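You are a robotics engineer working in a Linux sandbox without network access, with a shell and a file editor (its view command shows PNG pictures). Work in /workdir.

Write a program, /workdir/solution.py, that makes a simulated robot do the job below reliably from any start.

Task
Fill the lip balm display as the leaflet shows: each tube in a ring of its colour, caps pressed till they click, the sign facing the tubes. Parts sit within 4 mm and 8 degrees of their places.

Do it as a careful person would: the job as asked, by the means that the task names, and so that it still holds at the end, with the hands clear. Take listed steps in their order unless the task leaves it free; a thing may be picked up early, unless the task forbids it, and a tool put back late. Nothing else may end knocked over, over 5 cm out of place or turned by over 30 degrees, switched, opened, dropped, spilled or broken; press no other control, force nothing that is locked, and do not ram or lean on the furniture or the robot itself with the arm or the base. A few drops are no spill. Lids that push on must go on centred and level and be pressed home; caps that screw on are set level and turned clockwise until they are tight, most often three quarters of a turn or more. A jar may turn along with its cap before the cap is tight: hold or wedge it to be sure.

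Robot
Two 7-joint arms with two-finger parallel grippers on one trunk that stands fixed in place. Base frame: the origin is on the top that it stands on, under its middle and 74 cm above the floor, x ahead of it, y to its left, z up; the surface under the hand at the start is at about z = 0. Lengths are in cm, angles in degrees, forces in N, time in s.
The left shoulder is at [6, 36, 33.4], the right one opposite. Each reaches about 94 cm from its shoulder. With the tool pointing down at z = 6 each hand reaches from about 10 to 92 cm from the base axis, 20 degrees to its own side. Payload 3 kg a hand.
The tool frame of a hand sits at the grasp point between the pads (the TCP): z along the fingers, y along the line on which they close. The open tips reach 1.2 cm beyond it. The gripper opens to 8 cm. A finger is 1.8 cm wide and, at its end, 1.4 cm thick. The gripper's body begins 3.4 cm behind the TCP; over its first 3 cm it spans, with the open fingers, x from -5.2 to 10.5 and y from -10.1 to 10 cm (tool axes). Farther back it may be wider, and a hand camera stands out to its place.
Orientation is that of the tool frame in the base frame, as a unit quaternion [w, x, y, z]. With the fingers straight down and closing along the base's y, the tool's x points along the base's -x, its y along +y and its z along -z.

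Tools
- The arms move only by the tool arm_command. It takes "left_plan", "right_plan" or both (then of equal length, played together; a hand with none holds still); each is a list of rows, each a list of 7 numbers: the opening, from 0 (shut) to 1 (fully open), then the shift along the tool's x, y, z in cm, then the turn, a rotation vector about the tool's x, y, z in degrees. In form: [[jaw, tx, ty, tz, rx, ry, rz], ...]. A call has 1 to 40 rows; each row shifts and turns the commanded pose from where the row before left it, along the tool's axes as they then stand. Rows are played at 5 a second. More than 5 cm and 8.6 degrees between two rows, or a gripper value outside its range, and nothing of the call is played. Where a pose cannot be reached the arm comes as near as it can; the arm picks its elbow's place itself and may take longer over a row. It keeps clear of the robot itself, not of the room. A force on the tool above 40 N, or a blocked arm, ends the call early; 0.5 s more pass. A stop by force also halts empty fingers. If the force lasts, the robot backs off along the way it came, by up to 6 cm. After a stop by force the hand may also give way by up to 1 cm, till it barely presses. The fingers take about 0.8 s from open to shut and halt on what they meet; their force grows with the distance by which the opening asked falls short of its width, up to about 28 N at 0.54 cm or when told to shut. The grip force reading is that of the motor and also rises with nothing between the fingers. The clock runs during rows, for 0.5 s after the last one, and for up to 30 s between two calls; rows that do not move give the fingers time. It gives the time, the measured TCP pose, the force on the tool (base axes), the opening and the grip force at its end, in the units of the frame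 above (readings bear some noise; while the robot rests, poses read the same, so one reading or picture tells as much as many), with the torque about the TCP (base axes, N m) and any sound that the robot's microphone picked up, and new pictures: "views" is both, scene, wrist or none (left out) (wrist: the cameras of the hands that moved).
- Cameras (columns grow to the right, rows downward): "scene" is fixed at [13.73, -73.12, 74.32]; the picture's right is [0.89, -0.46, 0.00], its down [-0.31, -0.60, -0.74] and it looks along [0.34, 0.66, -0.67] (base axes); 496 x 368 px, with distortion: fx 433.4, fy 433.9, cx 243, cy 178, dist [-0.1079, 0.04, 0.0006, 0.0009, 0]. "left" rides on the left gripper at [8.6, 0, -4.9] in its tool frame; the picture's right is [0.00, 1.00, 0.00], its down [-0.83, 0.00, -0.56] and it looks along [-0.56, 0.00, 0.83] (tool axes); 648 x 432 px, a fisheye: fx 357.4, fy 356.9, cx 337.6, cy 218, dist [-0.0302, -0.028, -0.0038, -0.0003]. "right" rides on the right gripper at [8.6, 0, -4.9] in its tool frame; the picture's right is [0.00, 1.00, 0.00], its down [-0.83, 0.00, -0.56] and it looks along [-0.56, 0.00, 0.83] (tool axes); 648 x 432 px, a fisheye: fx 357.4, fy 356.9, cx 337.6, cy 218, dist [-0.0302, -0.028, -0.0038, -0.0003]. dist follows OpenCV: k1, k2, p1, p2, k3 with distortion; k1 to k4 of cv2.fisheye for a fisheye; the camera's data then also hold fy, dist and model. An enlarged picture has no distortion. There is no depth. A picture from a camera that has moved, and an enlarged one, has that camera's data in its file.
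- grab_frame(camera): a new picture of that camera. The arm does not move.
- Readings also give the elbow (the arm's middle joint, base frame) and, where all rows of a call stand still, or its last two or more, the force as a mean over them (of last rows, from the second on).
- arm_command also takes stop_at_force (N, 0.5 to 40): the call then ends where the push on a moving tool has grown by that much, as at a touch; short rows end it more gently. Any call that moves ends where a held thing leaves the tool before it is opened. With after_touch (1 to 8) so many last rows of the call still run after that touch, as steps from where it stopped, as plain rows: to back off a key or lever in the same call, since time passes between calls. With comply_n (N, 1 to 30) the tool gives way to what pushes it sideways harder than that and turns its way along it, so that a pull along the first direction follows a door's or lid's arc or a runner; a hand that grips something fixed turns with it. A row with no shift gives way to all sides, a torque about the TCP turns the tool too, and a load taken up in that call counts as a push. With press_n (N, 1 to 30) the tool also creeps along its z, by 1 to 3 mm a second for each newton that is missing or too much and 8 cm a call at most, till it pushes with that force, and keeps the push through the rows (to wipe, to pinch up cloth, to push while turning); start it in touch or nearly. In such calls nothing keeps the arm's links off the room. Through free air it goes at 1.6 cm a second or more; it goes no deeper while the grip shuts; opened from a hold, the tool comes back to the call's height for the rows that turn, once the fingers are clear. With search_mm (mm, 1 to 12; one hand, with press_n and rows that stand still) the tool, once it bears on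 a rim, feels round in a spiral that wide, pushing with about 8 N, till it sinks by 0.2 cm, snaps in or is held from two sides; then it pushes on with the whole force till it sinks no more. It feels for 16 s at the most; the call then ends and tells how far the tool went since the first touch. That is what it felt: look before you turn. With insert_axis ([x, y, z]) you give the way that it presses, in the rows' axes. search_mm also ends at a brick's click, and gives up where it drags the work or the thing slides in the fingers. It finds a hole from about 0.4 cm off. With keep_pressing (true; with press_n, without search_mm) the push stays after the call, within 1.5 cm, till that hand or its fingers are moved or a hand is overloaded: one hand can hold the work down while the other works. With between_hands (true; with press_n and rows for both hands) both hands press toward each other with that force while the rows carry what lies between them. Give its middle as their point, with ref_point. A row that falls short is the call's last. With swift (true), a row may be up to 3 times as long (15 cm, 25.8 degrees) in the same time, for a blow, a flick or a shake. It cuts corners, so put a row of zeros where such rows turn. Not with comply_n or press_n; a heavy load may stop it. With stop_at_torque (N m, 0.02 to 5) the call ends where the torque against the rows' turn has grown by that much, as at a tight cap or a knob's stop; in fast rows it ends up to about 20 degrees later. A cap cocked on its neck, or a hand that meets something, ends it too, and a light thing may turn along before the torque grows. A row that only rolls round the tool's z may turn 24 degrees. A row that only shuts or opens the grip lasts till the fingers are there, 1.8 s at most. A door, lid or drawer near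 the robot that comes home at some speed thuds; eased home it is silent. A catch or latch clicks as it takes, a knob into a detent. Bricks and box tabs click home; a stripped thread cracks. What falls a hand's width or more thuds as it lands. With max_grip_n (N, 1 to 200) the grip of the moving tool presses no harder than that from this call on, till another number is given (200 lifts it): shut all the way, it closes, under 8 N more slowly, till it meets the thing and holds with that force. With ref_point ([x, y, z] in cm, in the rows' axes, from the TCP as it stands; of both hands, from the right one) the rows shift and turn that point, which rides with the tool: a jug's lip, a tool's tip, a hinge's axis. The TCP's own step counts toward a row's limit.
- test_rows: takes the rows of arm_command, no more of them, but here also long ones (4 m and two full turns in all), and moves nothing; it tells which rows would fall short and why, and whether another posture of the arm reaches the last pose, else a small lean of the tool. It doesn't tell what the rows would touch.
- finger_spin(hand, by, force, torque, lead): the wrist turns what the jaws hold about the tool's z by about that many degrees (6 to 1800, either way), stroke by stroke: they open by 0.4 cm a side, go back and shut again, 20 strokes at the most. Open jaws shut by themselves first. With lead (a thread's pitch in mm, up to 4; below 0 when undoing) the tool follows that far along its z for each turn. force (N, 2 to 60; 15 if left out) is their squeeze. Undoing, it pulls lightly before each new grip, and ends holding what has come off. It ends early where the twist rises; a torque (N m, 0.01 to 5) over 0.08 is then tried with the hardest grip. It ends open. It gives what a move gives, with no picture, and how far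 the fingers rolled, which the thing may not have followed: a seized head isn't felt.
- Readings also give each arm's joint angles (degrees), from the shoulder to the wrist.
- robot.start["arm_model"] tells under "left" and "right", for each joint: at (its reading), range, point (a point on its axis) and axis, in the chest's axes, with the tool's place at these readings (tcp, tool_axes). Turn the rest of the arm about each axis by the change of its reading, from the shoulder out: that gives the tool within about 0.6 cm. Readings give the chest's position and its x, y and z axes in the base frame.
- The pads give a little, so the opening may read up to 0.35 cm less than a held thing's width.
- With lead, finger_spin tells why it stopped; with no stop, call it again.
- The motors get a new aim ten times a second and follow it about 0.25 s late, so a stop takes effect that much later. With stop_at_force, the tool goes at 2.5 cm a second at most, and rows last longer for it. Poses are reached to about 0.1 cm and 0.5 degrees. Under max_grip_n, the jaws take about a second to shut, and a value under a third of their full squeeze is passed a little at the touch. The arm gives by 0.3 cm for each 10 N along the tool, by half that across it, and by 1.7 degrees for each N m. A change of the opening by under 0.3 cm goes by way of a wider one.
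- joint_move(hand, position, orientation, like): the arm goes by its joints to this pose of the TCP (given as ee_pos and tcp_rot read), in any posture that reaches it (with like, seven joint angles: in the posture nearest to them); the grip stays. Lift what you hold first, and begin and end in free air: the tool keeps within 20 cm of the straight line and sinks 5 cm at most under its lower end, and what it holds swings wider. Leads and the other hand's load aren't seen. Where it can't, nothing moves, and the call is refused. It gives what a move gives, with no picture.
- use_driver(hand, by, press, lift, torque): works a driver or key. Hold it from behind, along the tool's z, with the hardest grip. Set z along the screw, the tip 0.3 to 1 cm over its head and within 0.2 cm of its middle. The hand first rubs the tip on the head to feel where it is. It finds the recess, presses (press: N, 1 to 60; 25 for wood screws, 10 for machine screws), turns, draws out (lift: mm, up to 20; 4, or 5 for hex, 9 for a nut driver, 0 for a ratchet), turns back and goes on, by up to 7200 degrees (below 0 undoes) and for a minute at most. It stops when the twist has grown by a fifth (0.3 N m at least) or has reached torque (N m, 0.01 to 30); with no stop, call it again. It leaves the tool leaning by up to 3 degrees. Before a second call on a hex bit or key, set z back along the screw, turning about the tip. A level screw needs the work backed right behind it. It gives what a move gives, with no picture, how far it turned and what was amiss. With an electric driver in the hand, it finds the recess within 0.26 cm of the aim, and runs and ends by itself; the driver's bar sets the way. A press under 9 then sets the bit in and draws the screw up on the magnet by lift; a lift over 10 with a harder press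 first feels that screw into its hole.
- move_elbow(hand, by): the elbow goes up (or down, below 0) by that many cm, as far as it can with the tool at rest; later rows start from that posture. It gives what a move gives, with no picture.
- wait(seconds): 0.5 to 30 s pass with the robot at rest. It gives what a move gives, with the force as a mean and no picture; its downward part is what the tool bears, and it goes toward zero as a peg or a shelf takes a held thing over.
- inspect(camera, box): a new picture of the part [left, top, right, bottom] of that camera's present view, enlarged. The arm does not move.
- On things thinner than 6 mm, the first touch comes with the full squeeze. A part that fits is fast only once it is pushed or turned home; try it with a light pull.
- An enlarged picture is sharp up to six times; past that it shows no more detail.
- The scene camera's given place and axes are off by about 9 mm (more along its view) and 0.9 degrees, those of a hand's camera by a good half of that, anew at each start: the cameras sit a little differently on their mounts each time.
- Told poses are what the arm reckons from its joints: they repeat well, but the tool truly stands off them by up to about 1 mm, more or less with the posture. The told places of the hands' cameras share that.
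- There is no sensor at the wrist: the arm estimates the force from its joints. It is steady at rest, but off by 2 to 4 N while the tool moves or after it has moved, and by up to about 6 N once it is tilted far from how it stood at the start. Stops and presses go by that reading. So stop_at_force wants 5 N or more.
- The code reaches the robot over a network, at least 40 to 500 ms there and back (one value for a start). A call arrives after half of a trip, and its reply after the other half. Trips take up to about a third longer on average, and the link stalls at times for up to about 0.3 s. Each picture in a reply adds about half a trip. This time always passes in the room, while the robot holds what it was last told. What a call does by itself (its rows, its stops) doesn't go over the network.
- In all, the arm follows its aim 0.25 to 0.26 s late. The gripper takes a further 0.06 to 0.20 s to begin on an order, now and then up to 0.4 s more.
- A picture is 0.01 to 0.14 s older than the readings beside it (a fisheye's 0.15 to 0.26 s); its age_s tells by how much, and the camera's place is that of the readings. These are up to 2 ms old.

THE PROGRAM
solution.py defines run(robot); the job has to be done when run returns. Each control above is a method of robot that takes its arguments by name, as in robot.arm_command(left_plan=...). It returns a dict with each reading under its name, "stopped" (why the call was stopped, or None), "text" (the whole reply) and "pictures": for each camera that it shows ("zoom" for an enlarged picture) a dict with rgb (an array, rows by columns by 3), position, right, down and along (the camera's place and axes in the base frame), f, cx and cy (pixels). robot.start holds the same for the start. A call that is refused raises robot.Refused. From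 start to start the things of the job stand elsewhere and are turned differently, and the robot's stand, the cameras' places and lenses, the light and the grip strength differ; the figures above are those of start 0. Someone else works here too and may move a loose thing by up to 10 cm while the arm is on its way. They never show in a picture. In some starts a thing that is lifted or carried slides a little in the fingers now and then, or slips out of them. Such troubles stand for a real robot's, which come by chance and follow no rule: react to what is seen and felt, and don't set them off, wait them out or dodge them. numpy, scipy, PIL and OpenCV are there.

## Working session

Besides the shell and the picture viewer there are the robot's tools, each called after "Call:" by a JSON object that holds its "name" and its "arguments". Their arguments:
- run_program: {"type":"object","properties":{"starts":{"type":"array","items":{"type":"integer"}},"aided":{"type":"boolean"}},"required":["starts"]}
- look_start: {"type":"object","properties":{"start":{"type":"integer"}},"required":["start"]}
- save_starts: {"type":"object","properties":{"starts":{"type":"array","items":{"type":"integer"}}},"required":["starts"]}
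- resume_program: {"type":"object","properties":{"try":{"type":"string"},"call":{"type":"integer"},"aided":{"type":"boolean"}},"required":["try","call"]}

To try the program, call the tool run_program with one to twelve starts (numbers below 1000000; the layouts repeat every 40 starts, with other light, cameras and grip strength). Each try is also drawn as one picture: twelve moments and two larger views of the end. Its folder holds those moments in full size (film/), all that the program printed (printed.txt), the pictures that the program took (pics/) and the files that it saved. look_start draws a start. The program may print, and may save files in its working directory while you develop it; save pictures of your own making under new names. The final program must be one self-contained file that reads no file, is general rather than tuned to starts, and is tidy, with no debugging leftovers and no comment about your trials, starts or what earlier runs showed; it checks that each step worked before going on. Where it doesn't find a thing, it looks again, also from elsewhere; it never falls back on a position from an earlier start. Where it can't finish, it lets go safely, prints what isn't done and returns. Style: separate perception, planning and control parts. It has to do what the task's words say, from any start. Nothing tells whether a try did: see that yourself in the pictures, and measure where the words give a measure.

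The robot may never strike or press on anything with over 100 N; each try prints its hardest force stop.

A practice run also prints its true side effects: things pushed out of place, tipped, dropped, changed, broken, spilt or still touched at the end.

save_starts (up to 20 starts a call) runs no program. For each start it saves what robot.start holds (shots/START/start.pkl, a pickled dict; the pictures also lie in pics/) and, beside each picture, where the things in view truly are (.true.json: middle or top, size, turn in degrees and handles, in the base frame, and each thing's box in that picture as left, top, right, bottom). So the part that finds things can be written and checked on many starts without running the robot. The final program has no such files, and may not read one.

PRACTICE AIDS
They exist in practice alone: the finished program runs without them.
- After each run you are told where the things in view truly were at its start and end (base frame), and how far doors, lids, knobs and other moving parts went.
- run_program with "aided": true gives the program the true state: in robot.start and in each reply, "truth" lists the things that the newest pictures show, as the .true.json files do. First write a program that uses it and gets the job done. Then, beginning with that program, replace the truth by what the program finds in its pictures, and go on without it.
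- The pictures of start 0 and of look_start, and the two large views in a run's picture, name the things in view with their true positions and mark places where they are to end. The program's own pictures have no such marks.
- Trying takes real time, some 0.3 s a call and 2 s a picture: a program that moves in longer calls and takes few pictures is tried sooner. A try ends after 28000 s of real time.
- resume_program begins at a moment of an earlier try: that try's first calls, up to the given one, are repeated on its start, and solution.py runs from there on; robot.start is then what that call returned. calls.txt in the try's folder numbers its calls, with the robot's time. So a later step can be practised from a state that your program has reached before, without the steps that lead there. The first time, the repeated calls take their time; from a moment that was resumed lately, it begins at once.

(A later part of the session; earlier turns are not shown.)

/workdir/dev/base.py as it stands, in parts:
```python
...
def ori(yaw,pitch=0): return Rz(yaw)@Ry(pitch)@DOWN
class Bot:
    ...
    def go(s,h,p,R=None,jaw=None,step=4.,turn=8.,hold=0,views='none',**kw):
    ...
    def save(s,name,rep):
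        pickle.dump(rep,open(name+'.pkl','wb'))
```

View /workdir/dev/v.png

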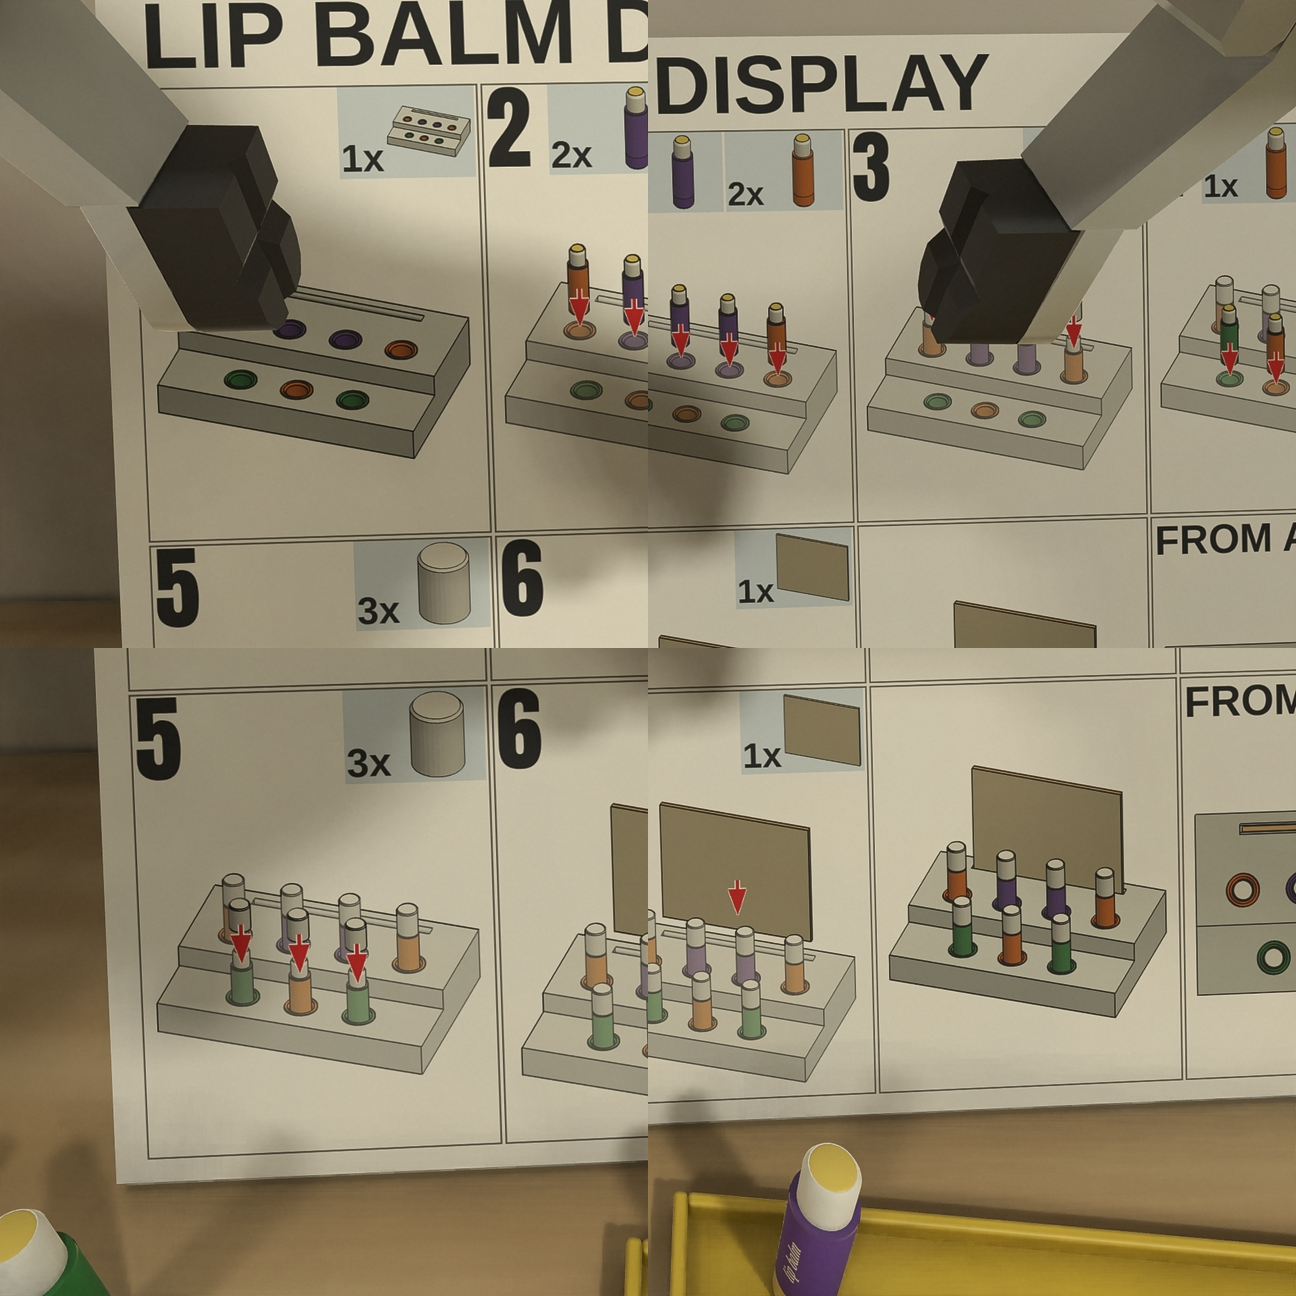

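View /workdir/dev/v2.png

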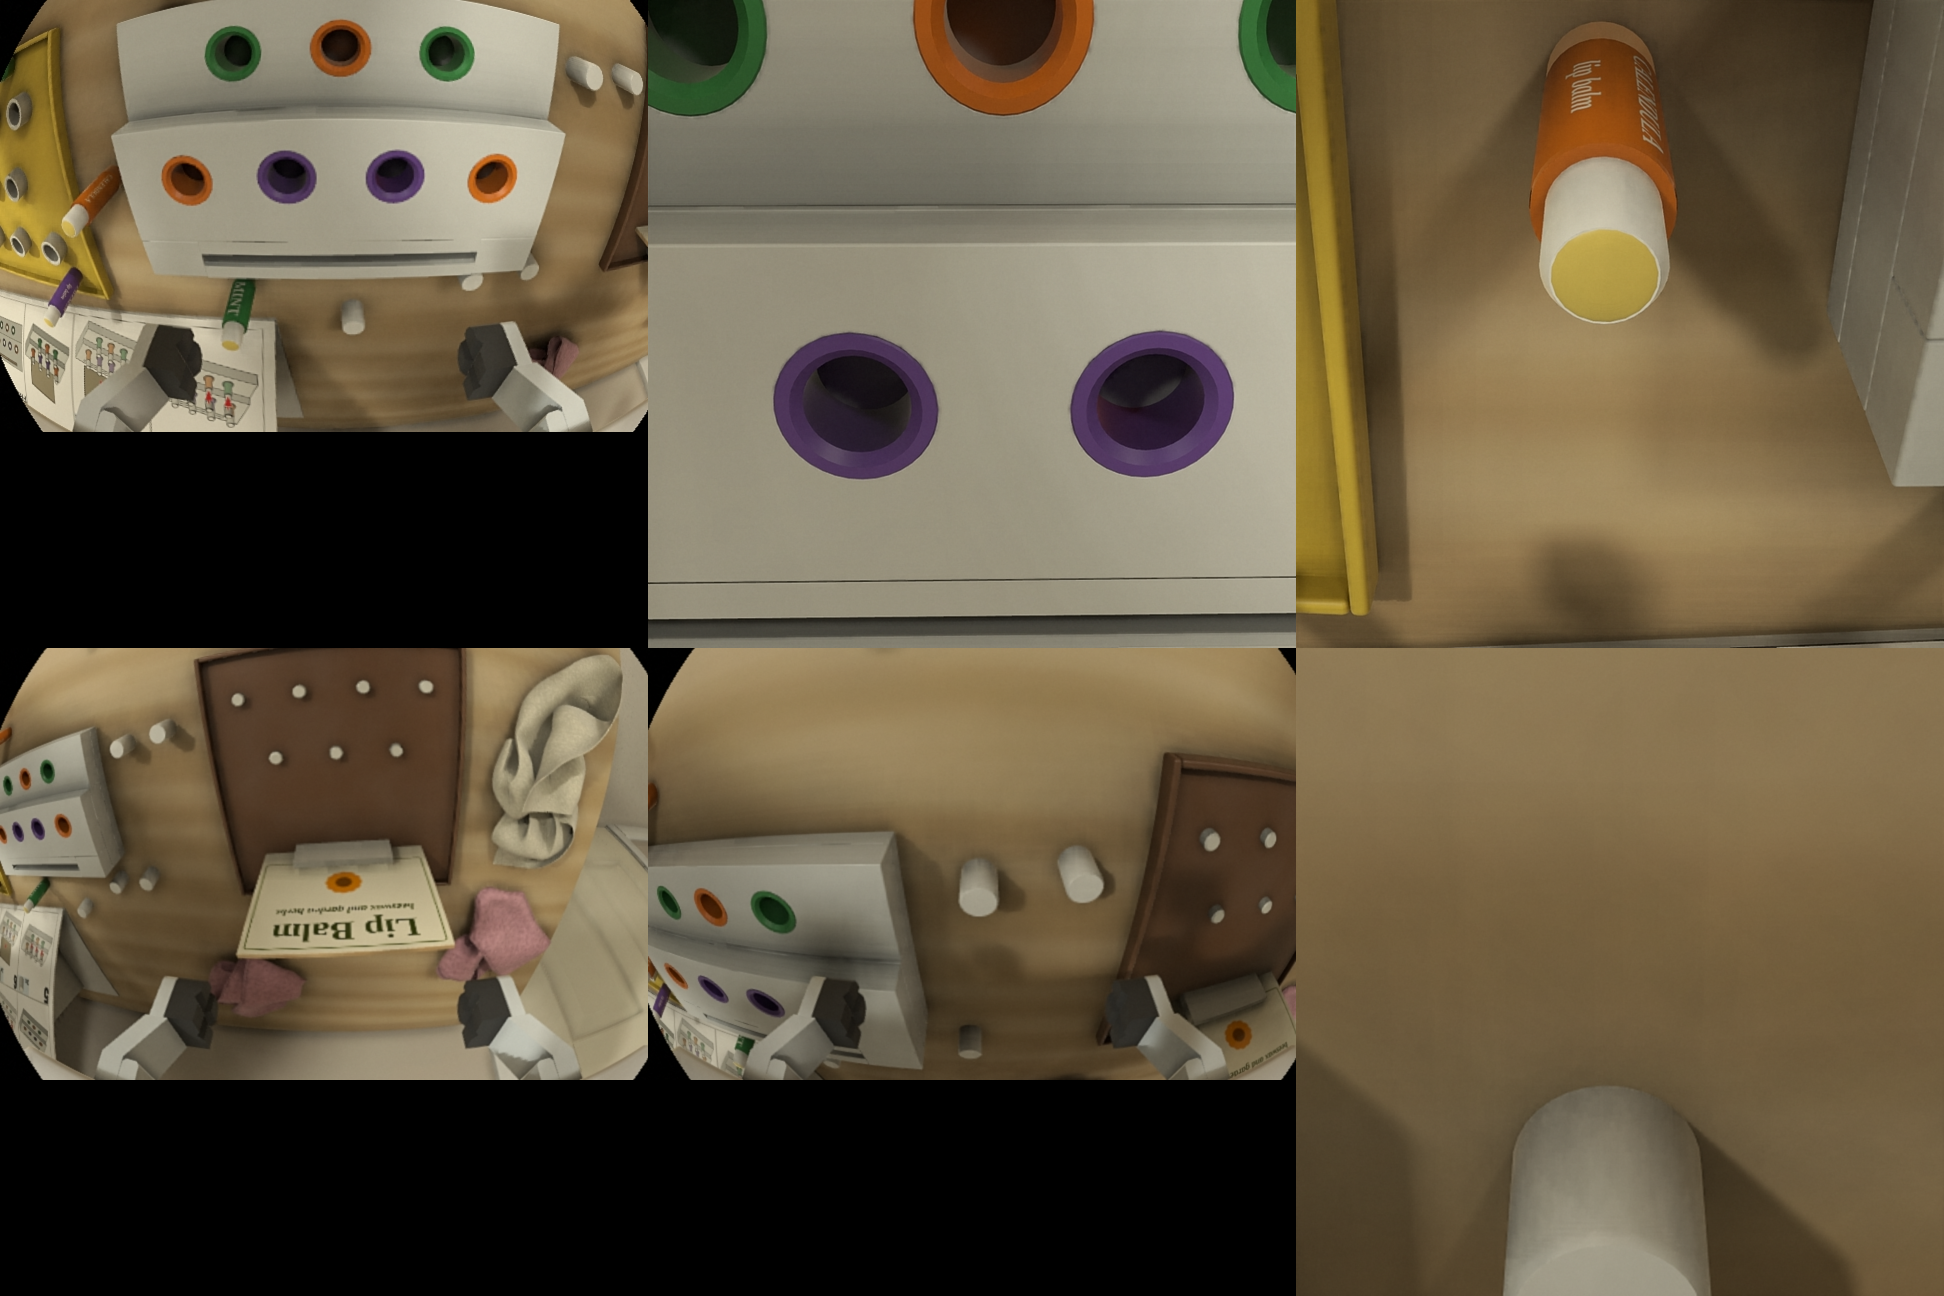

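```bash
cd /workdir; cat > dev/e2.py <<'E'
def run(robot):
    b=Bot(robot)
    b.go('left',[45,25,32],ori(0))
    b.go('right',[45,-20,32],ori(0))
    k=0
    for h,other in (('right','left'),('left','right')):
        s=1 if h=='left' else -1
        for yaw,pitch,d in [(0,30,22),(0,0,16),(-s*60,10,16),(-s*100,0,18),(s*40,15,15),(0,-15,18),(0,34,13)]:
            R=ori(yaw,pitch); al=R@np.array([-.56,0,.83]); c=np.array([35,-5.5,4])-al*(d+4)
            p=c-R@np.array([8.6,0,-4.9])
            if p[2]<10: p=p+[0,0,10-p[2]]
            r=b.go(h,p,R,views='wrist'); b.save(f'c{k}',r)
            r=robot.inspect(camera=h,box=[188,68,488,368]); b.save(f'cz{k}',r); k+=1
        b.go(h,[40,s*28,30],ori(0))
    b.go('left',[38,18,27],ori(-90,-50))
    k=0
    for yaw,jaw in [(0,1),(0,0.25),(45,.25),(90,1),(90,.25),(135,.25),(180,.25),(180,0)]:
        b.go('right',[38,-8,25],ori(yaw),jaw=jaw,hold=2)
        r=robot.inspect(camera='left',box=[158,40,518,400]); b.save(f'g{k}',r); b.save(f'gs{k}',b.last)
        r=robot.inspect(camera='left',box=[288,150,388,250]); b.save(f'gz{k}',r); k+=1
E
cat dev/base.py dev/e2.py > solution.py
```

```text
(no output)
```

Call:
{"name": "run_program", "arguments": {"starts": [0]}}

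```text
start 0: the program ran to its end; ended at 79 s after 57 calls; force stops 0; side effects: none; picture: runs/005_start0/film.png
truly, at the start (base frame, cm): display block middle [35.5, -5.5, 2.3], turned -90.0 degrees; orange lip balm middle [18.3, -14.3, 3.0], turned 28.0 degrees; purple lip balm middle [21.9, -28.6, 3.0], turned 140.0 degrees; purple lip balm middle [46.8, -28.0, 3.5], turned 97.0 degrees; orange lip balm middle [25.1, -11.5, 3.0], turned 28.0 degrees; green lip balm middle [46.6, -12.0, 3.0], turned 35.0 degrees; orange lip balm middle [38.1, -19.9, 3.0], turned 167.0 degrees; green lip balm middle [27.9, -29.1, 3.5], turned 38.0 degrees; lip balm sign middle [42.3, 27.3, 6.5], turned -86.0 degrees; lip balm cap middle [31.1, 8.5, 1.1], turned 102.0 degrees; lip balm cap middle [45.5, 3.3, 1.1], turned -175.0 degrees; lip balm cap middle [49.6, -4.5, 1.1], turned 62.0 degrees; lip balm cap middle [45.1, 25.5, 1.6], turned -62.0 degrees; lip balm cap middle [18.8, 6.2, 1.1], turned -30.0 degrees; lip balm cap middle [30.4, 12.9, 1.1], turned -114.0 degrees; lip balm cap middle [44.9, 7.7, 1.1], turned -106.0 degrees
truly, at the end (base frame, cm): display block middle [35.5, -5.5, 2.3], turned -90.0 degrees; orange lip balm middle [18.3, -14.3, 3.0], turned 28.0 degrees; purple lip balm middle [21.9, -28.6, 3.0], turned 140.0 degrees; purple lip balm middle [46.8, -28.0, 3.5], turned 97.0 degrees; orange lip balm middle [25.1, -11.5, 3.0], turned 28.0 degrees; green lip balm middle [46.6, -12.0, 3.0], turned 35.0 degrees; orange lip balm middle [38.1, -19.9, 3.0], turned 167.0 degrees; green lip balm middle [27.9, -29.1, 3.5], turned 38.0 degrees; lip balm sign middle [42.3, 27.3, 6.5], turned -86.0 degrees; lip balm cap middle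 [31.1, 8.5, 1.1], turned 102.0 degrees; lip balm cap middle [45.5, 3.3, 1.1], turned -175.0 degrees; lip balm cap middle [49.6, -4.5, 1.1], turned 62.0 degrees; lip balm cap middle [45.1, 25.5, 1.6], turned -62.0 degrees; lip balm cap middle [18.8, 6.2, 1.1], turned -30.0 degrees; lip balm cap middle [30.4, 12.9, 1.1], turned -114.0 degrees; lip balm cap middle [44.9, 7.7, 1.1], turned -106.0 degrees
 -1.5] gap 8.0 q [8.2, -33.8, 4.8, 156.0, 3.4, 57.8, 10.2]
left t 29.1 err [-0.018 -0.07  -0.015] [-0.051  0.018  0.251] stop None F [-2.5, -0.7, 0.9] gap 8.0 q [31.3, 16.7, 14.8, 114.2, 18.0, 71.8, 37.5]
left t 31.2 err [ 0.03 -0.03  0.  ] [-0.115  0.    -0.115] stop None F [-1.6, 0.6, -0.6] gap 8.0 q [41.9, 7.5, 15.4, 138.9, -3.6, 33.8, 60.0]
left t 34.2 err [ 0.044 -0.008 -0.084] [-0.089 -0.004 -0.128] stop None F [-1.1, -0.4, -0.4] gap 8.0 q [35.4, 12.6, 19.9, 129.4, -6.8, 48.9, 0.0]
left t 36.7 err [-0.036 -0.023  0.01 ] [-0.088 -0.074 -0.301] stop None F [-0.4, -0.1, 1.5] gap 8.0 q [29.0, 3.8, 22.8, 140.9, -2.6, 35.6, -46.4]
left t 41.7 err [ 0.024  0.038 -0.018] [0.185 0.12  0.204] stop None F [-0.4, -1.6, 0.0] gap 8.0 q [35.6, 10.8, 15.7, 135.8, 21.1, 35.5, 73.8]
left t 44.4 err [ 0.021 -0.02  -0.032] [-0.356 -0.061  0.069] stop None F [-0.1, -0.9, -0.3] gap 8.0 q [48.1, 2.9, 14.9, 146.2, -31.6, 27.4, 90.7]
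left t 47.2 err [0.013 0.01  0.01 ] [-0.253  0.079 -0.043] stop None F [-1.4, 0.2, -1.7] gap 8.0 q [30.3, 29.1, 14.7, 111.4, 17.9, 66.5, 33.6]
left t 51.3 err [ 0.09 -0.04 -0.02] [-0.115  0.115 -0.115] stop None F [-0.4, 0.3, -1.3] gap 8.0 q [13.3, -33.6, -0.1, 156.0, 0.0, 57.7, 13.2]
left t 54.7 err [ 0.03 -0.04 -0.08] [-0.195 -0.034 -0.073] stop None F [-2.1, -0.5, 0.0] gap 8.0 q [66.2, -50.6, -59.4, 168.8, 13.8, 29.0, -87.9]
right t 57.1 err [0.01 0.   0.01] [0.229 0.115 0.115] stop None F [0.1, -0.1, -0.1] gap 8.0 q [17.5, -15.7, 23.8, 147.7, 8.9, 47.0, 34.3]
right t 59.7 err [0.01 0.   0.  ] [0.229 0.115 0.   ] stop None F [-0.3, 0.5, -0.1] gap 2.01 q [17.5, -15.7, 23.8, 147.7, 8.9, 47.0, 34.4]
right t 62.9 err [0.08 0.   0.  ] [0.106 0.044 0.028] stop None F [0.1, -0.2, -0.8] gap 2.01 q [23.3, -15.0, 17.9, 147.6, 6.5, 46.9, -8.8]
right t 66.1 err [ 0.09 -0.03 -0.03] [0.    0.162 0.   ] stop None F [-0.6, 0.6, -1.1] gap 7.94 q [28.8, -14.6, 12.3, 147.6, 4.4, 46.9, -52.2]
right t 68.9 err [ 0.09 -0.02 -0.04] [ 0.     0.162 -0.162] stop None F [-0.2, 0.6, -1.0] gap 1.99 q [28.8, -14.6, 12.3, 147.6, 4.4, 46.9, -52.2]
right t 72.0 err [ 0.06  0.01 -0.03] [0.    0.    0.184] stop None F [-0.5, -1.2, -0.7] gap 1.99 q [34.2, -14.4, 6.9, 147.7, 2.4, 46.6, -96.0]
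right t 75.2 err [ 0.09 -0.01 -0.03] [ 0.115 -0.     0.   ] stop None F [-0.4, 0.3, -0.3] gap 1.99 q [39.5, -14.4, 1.6, 147.8, 0.6, 46.5, -139.4]
right t 77.8 err [ 0.09 -0.01 -0.03] [ 0.115 -0.    -0.115] stop None F [-0.4, 0.2, -0.2] gap 0.0 q [39.5, -14.4, 1.6, 147.8, 0.6, 46.5, -139.3]
```

```bash
cd /workdir/runs/005_start0; python3 -c "
import cv2,numpy as np,pickle
L=lambda n: pickle.load(open(n+'.pkl','rb'))['pictures']['zoom']['rgb'][::-1,::-1,::-1]
cv2.imwrite('/workdir/dev/v.png',np.vstack([np.hstack([L('g0'),L('g1'),L('g2')]),np.hstack([L('g3'),L('g5'),L('g6')])]))
cv2.imwrite('/workdir/dev/v2.png',np.vstack([np.hstack([L('gz1'),L('gz2'),L('gz3')]),np.hstack([L('gz4'),L('gz6'),L('gz7')])]))
"
```

```text
(no output)
```

View /workdir/dev/v.png

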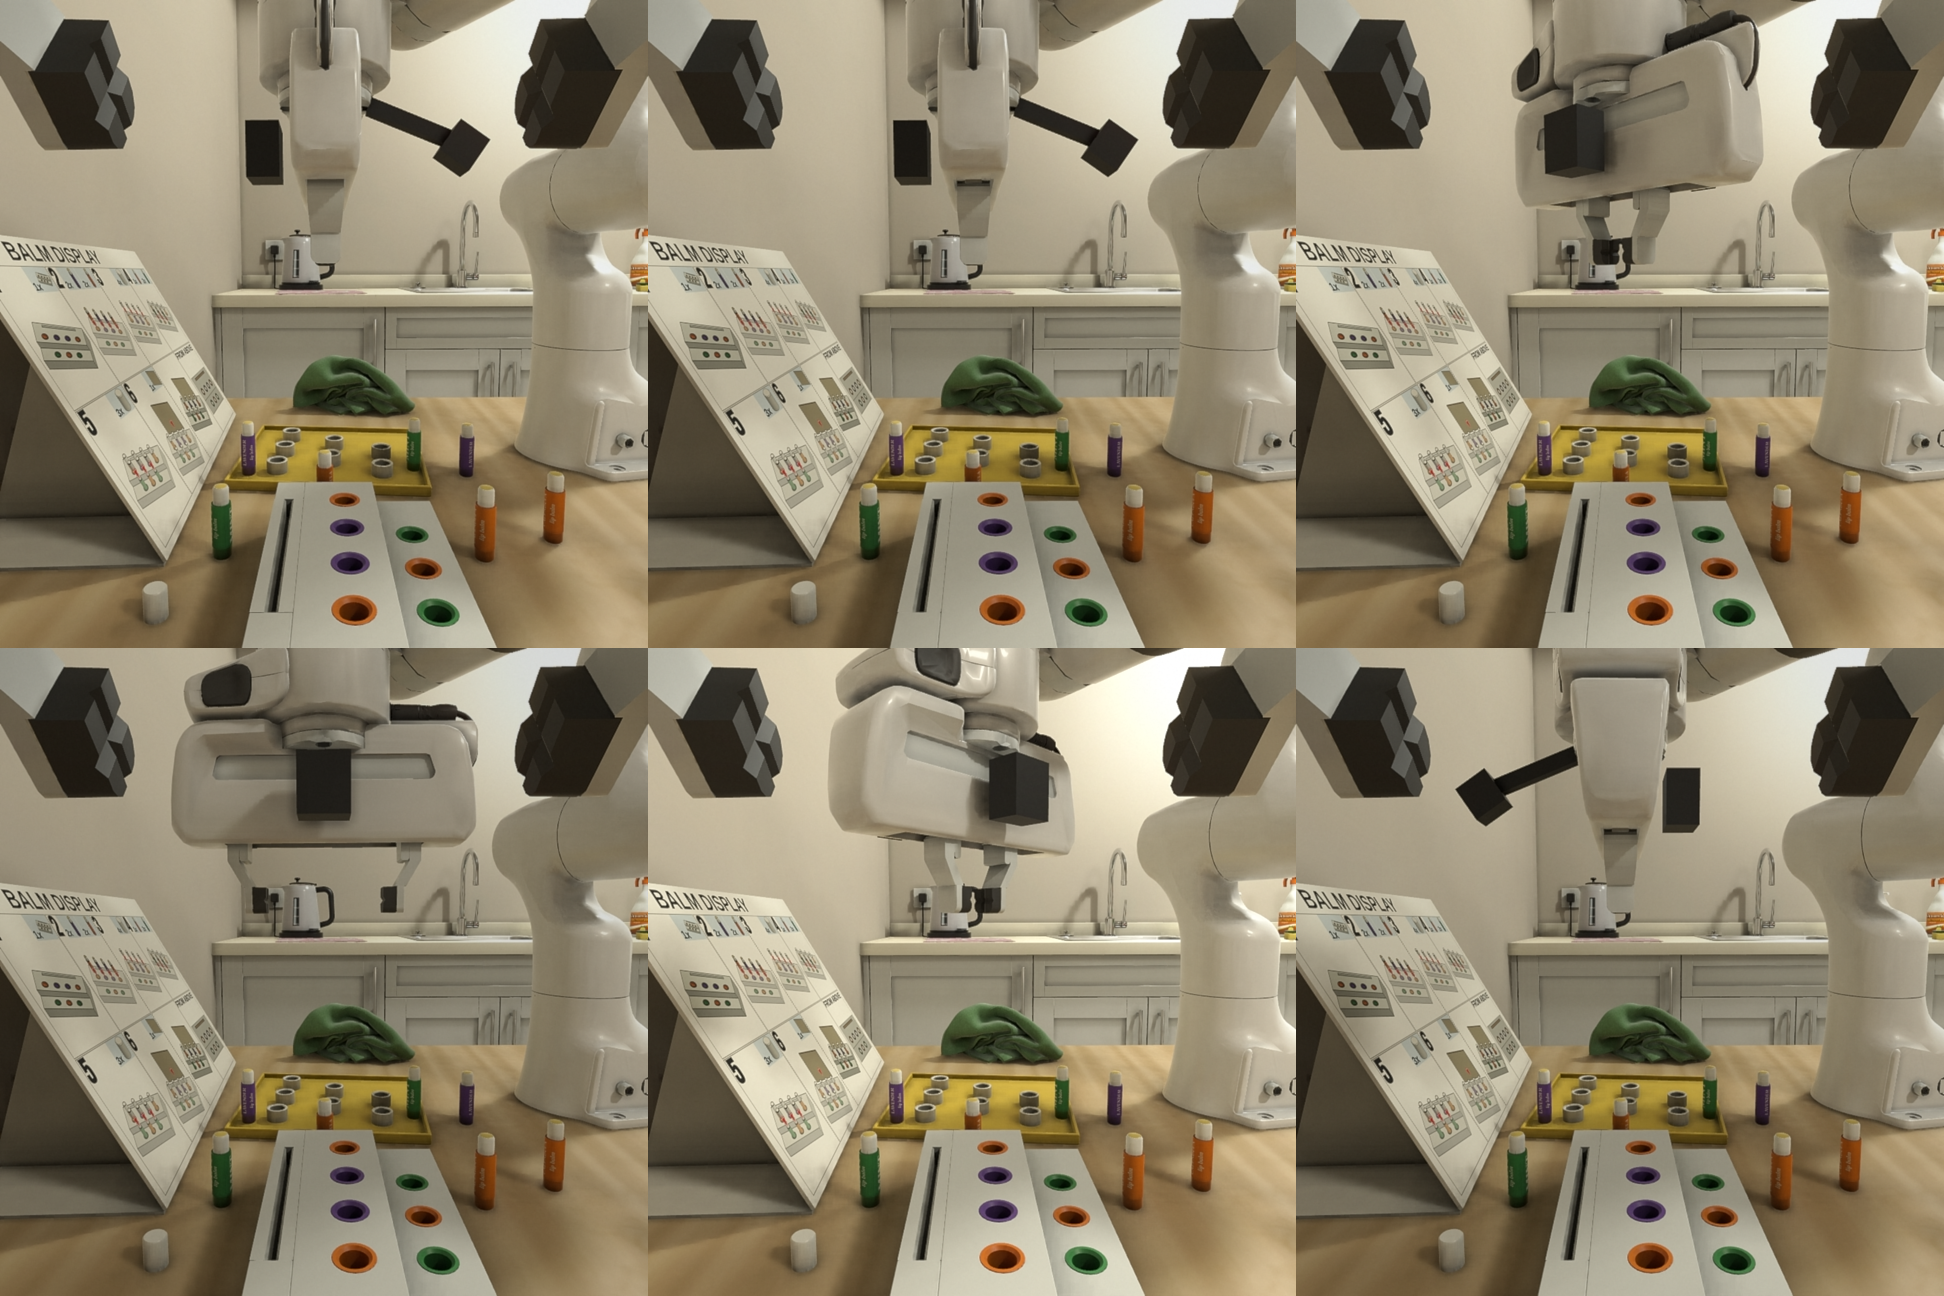

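View /workdir/dev/v2.png

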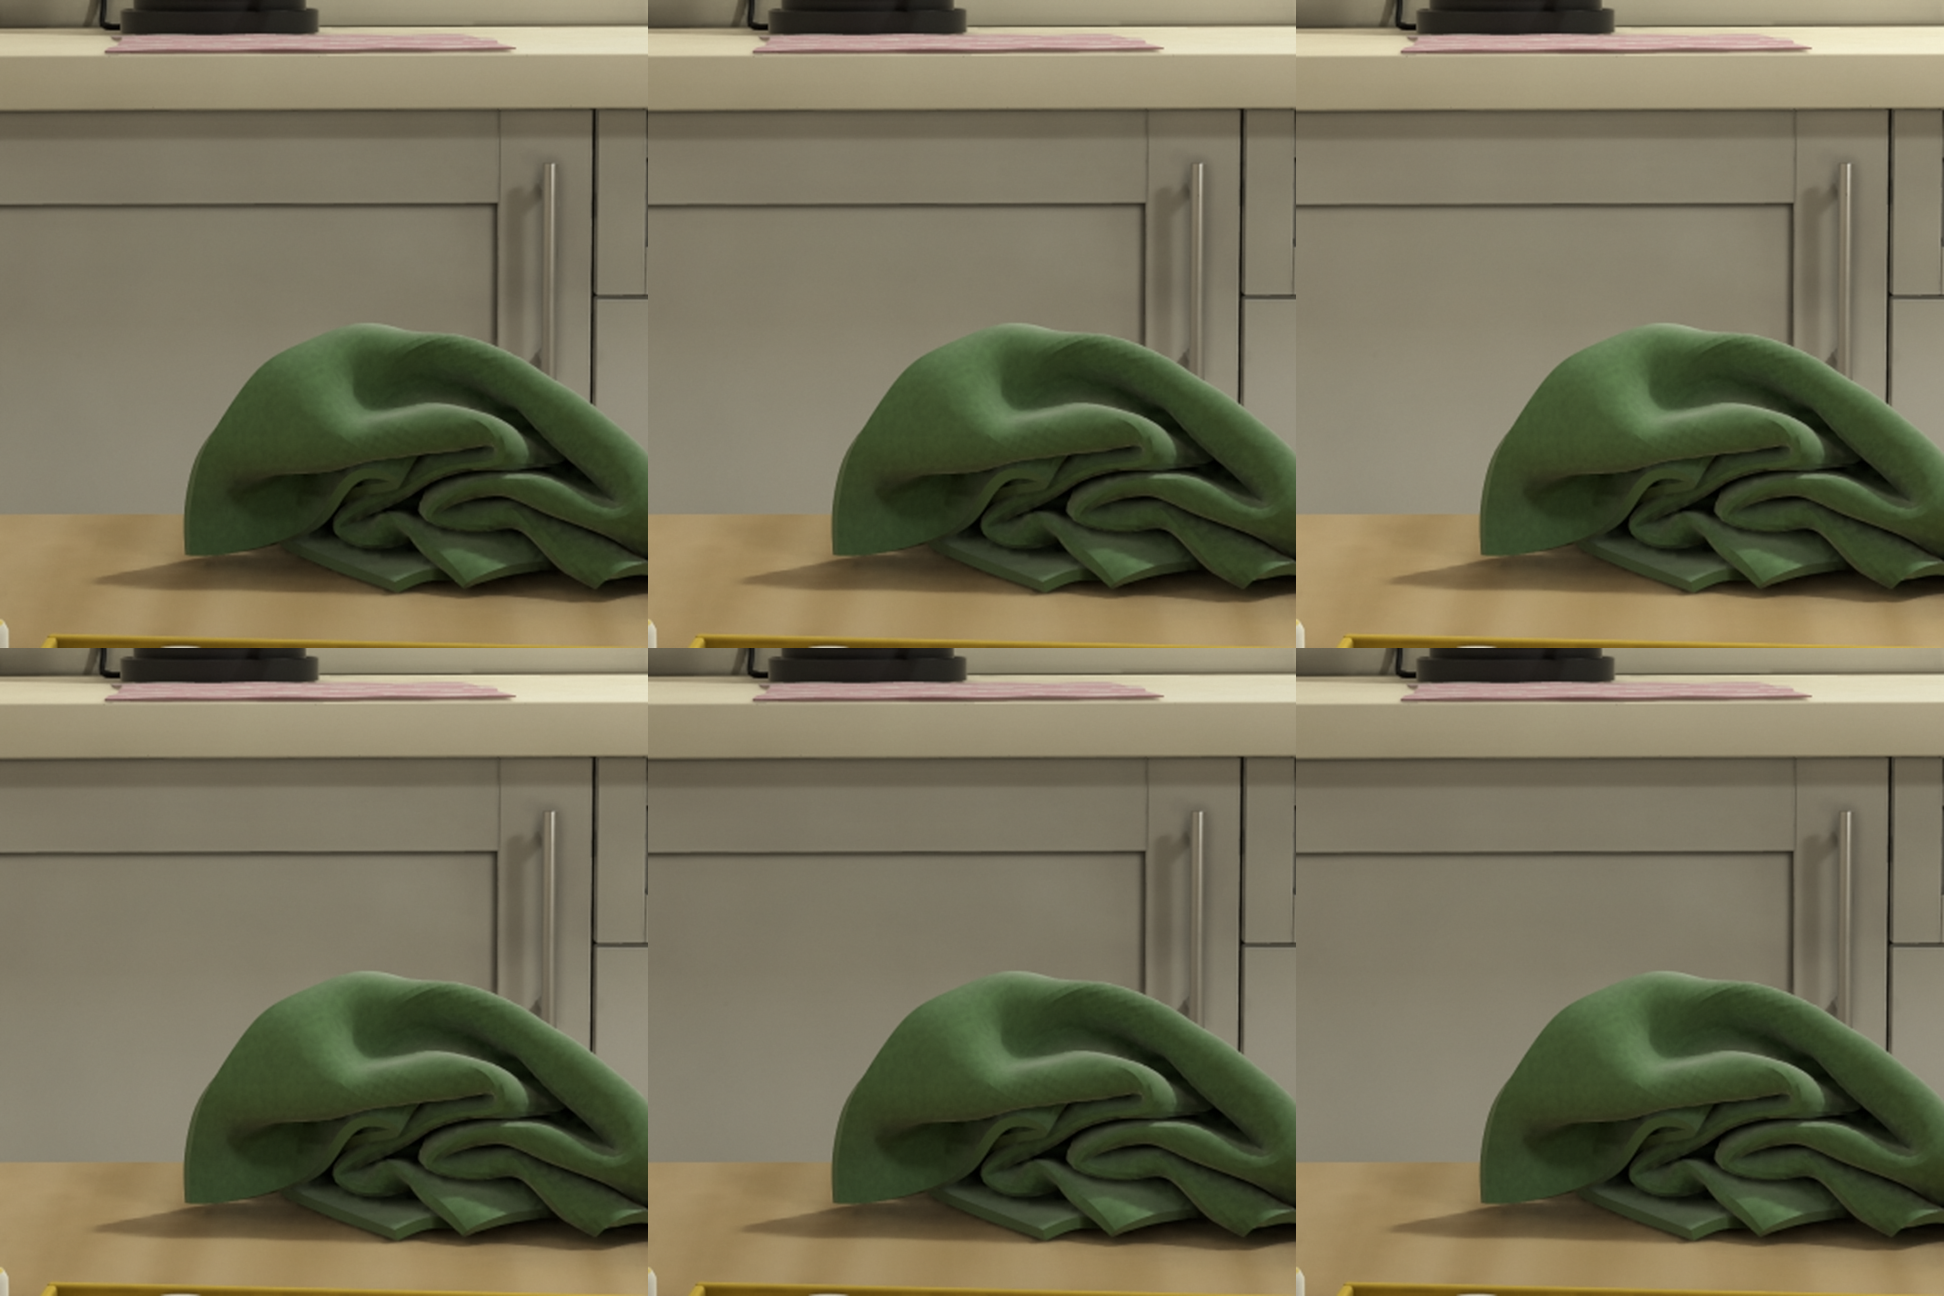

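```bash
cd /workdir/runs/005_start0; python3 -c "
import cv2,numpy as np,pickle
def L(n):
    p=pickle.load(open(n+'.pkl','rb'))['pictures']; return list(p.values())[0]['rgb'][:,:,::-1]
ims=[cv2.resize(L(f'c{k}'),(486,324)) for k in range(14)]+[np.zeros((324,486,3),np.uint8)]*2
cv2.imwrite('/workdir/dev/v.png',np.vstack([np.hstack(ims[r*4:r*4+4]) for r in range(4)]))
r=pickle.load(open('cz0.pkl','rb'));print(r.keys(),r['text'],{k:v for k,v in r['pictures']['zoom'].items() if k!='rgb'})
r=pickle.load(open('c0.pkl','rb'));print({k:v for k,v in r['pictures']['right'].items() if k!='rgb'})
"
```

```text
dict_keys(['stopped', 'text', '1.86 times; it has an f, cx and cy of its own', 'pictures']) 1.86 times; it has an f, cx and cy of its own {'position': array([33.12, -5.48, 29.9 ]), 'right': array([-0.001 ,  1.    ,  0.0021]), 'down': array([9.972e-01, 9.000e-04, 7.490e-02]), 'along': array([ 0.0749,  0.0022, -0.9972]), 'f': 664.7, 'cx': 322.8, 'cy': 323.8, 'age_s': 0.208}
{'position': array([33.11, -5.44, 29.88]), 'right': array([-2.3e-03,  1.0e+00,  5.0e-04]), 'down': array([0.9973, 0.0023, 0.0736]), 'along': array([ 7.360e-02,  7.000e-04, -9.973e-01]), 'f': 357.4, 'cx': 337.6, 'cy': 218.0, 'fy': 356.9, 'dist': array([-0.0302, -0.028 , -0.0038, -0.0003]), 'model': 'fisheye', 'age_s': 0.197}
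```

View /workdir/dev/v.png

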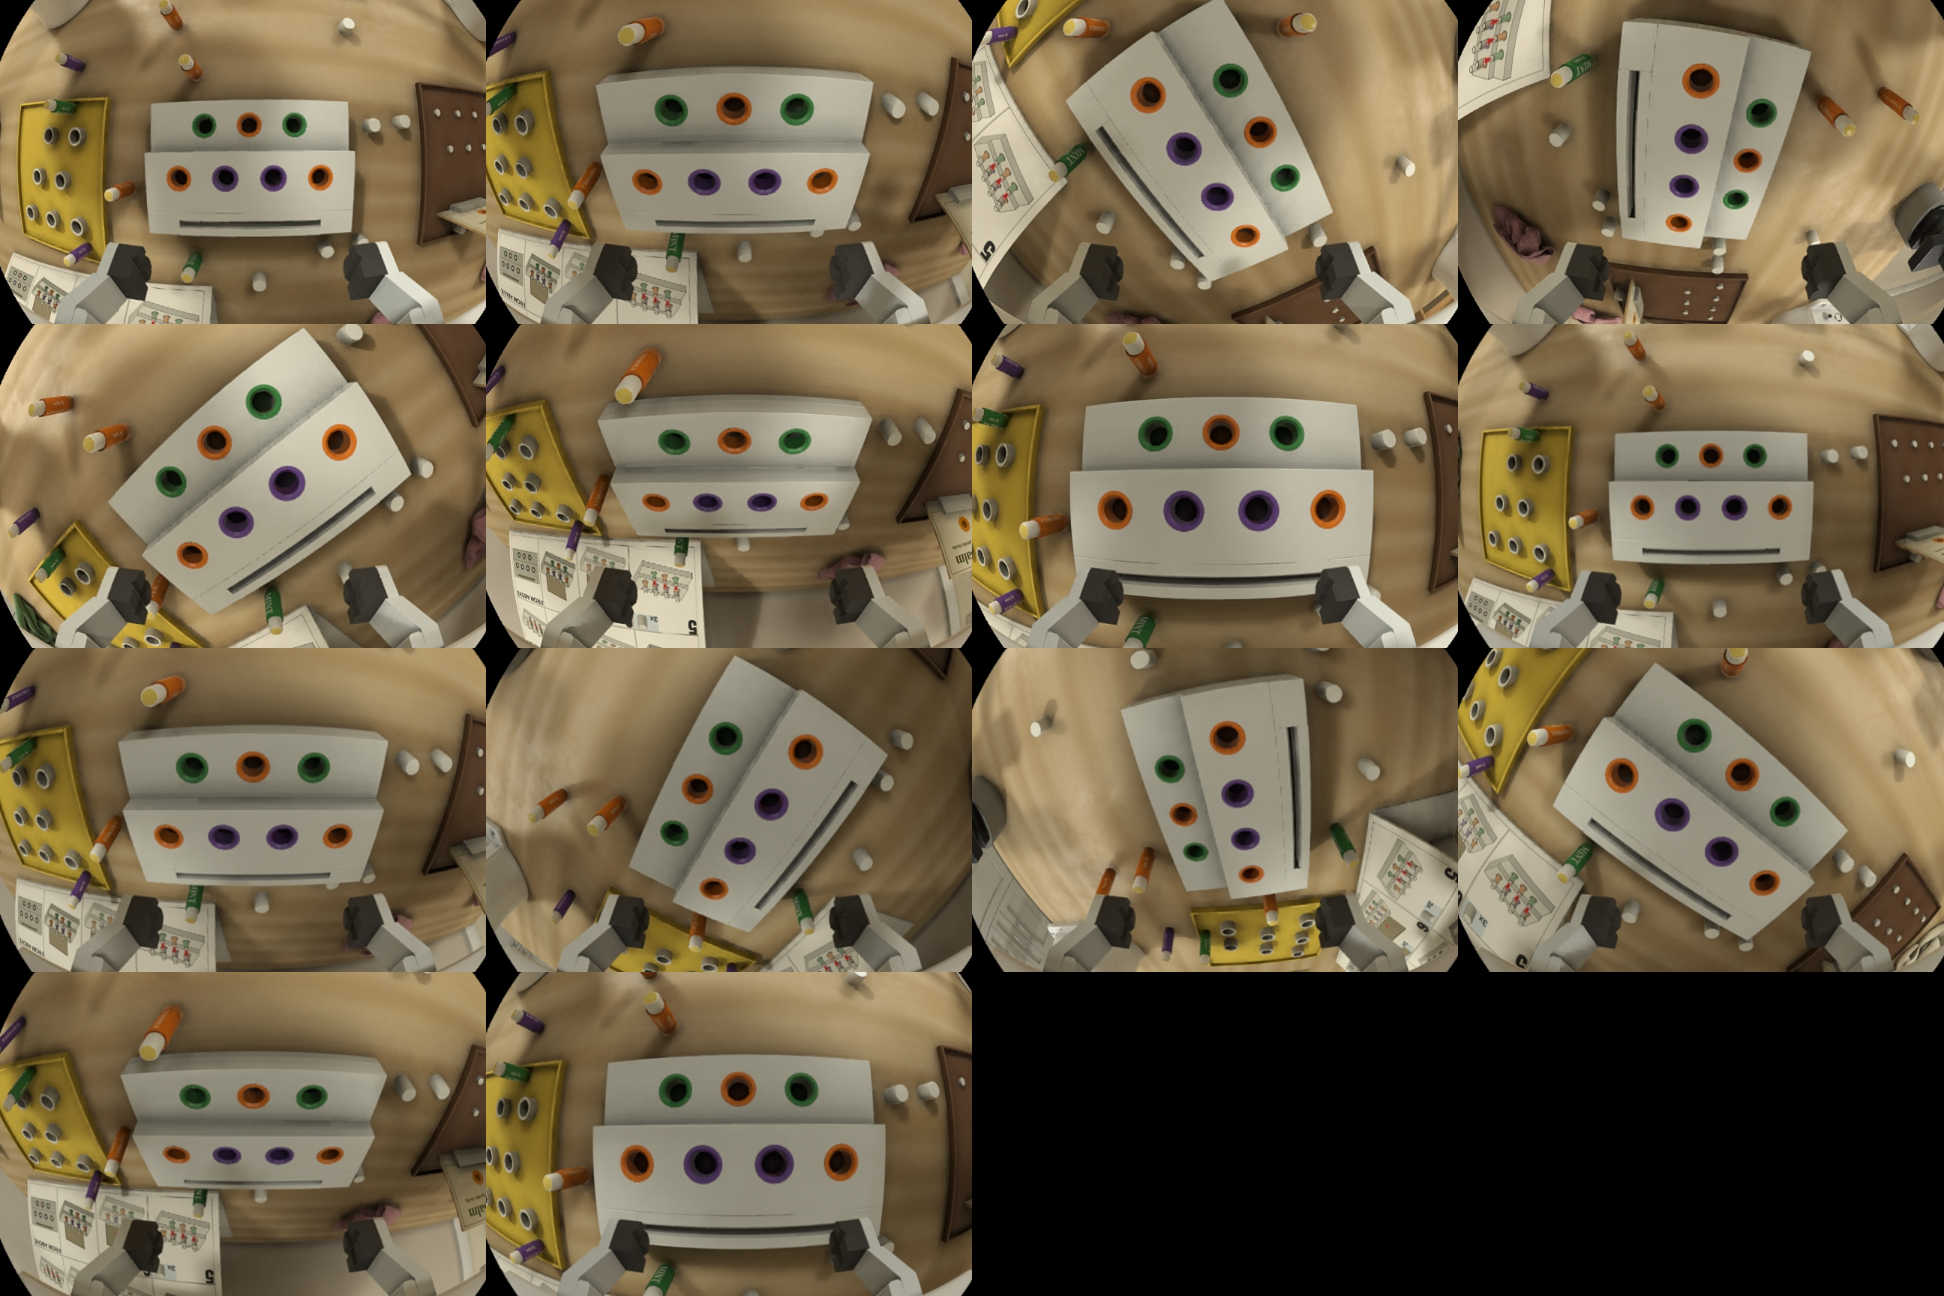

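```bash
cd /workdir/dev; cat > cam.py <<'E'
import numpy as np, cv2, pickle
from scipy.spatial.transform import Rotation as Rot
from scipy.optimize import least_squares
from scipy.ndimage import map_coordinates
np.set_printoptions(precision=3, suppress=True, linewidth=200)
class Cam:
    def __init__(s,p,corr=None):
        s.p=p; s.rgb=p['rgb']; s.pos0=np.array(p['position'],float)
        U,_,V=np.linalg.svd(np.array([p['right'],p['down'],p['along']]).T); s.R0=U@V
        s.fx=p['f']; s.fy=p.get('fy',p['f']); s.cx=p['cx']; s.cy=p['cy']; s.fish=p.get('model')=='fisheye'; s.k=p.get('dist')
        s.set(np.zeros(6) if corr is None else corr)
    def set(s,c):
        s.pos=s.pos0+s.R0@c[:3]; s.R=s.R0@Rot.from_rotvec(np.radians(c[3:6])).as_matrix()
    def proj(s,P):
        q=(np.asarray(P)-s.pos)@s.R
        if s.fish:
            r=np.hypot(q[...,0],q[...,1])+1e-12; t=np.arctan2(r,q[...,2]); t2=t*t;k=s.k
            d=t*(1+t2*(k[0]+t2*(k[1]+t2*(k[2]+t2*k[3]))))/r
        else: d=1/q[...,2]
        return np.stack([s.fx*q[...,0]*d+s.cx,s.fy*q[...,1]*d+s.cy],-1)
    def ray(s,uv):
        uv=np.asarray(uv,float); x=(uv[...,0]-s.cx)/s.fx; y=(uv[...,1]-s.cy)/s.fy
        if s.fish:
            d=np.hypot(x,y)+1e-12; t=d.copy();k=s.k
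            for _ in range(20): t2=t*t; t=d/(1+t2*(k[0]+t2*(k[1]+t2*(k[2]+t2*k[3]))))
            q=np.stack([np.sin(t)*x/d,np.sin(t)*y/d,np.cos(t)],-1)
        else:
            q=np.stack([x,y,np.ones_like(x)],-1); q/=np.linalg.norm(q,axis=-1,keepdims=True)
        return q@s.R.T
    def hit(s,uv,z):
        r=s.ray(uv); return s.pos+r*((z-s.pos[2])/r[...,2])[...,None]
    def samp(s,P,img=None):
        uv=s.proj(P).astype(np.float32); img=s.rgb if img is None else img
        sh=uv.shape[:-1]
        if uv.ndim!=3: uv=uv.reshape(1,-1,2)
        o=cv2.remap(img.astype(np.float32),uv[...,0],uv[...,1],cv2.INTER_LINEAR)
        return o.reshape(sh+o.shape[2:])
def load(f):
    r=pickle.load(open(f,'rb')); return r
def pic(f):
    return list(load(f)['pictures'].values())[0]
E
cat > ba.py <<'E'
from cam import *
D='/workdir/runs/005_start0/'
def blobs(c):
    im=c.rgb.astype(np.float32)+1
    hsv=cv2.cvtColor(c.rgb,cv2.COLOR_RGB2HSV)
    return hsv
c=Cam(pic(D+'c6.pkl'))
g=np.stack(np.meshgrid(np.arange(27,44,.02),np.arange(-17,6,.02),indexing='ij'),-1)
ims=[c.samp(np.dstack([g,np.full(g.shape[:2],z)])) for z in (4.6,2.6)]
cv2.imwrite('v.png',np.vstack(ims)[:,:,::-1])
E
python3 ba.py
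```

```text
[ WARN:0@1.084] global loadsave.cpp:1063 imwrite_ Unsupported depth image for selected encoder is fallbacked to CV_8U.
```

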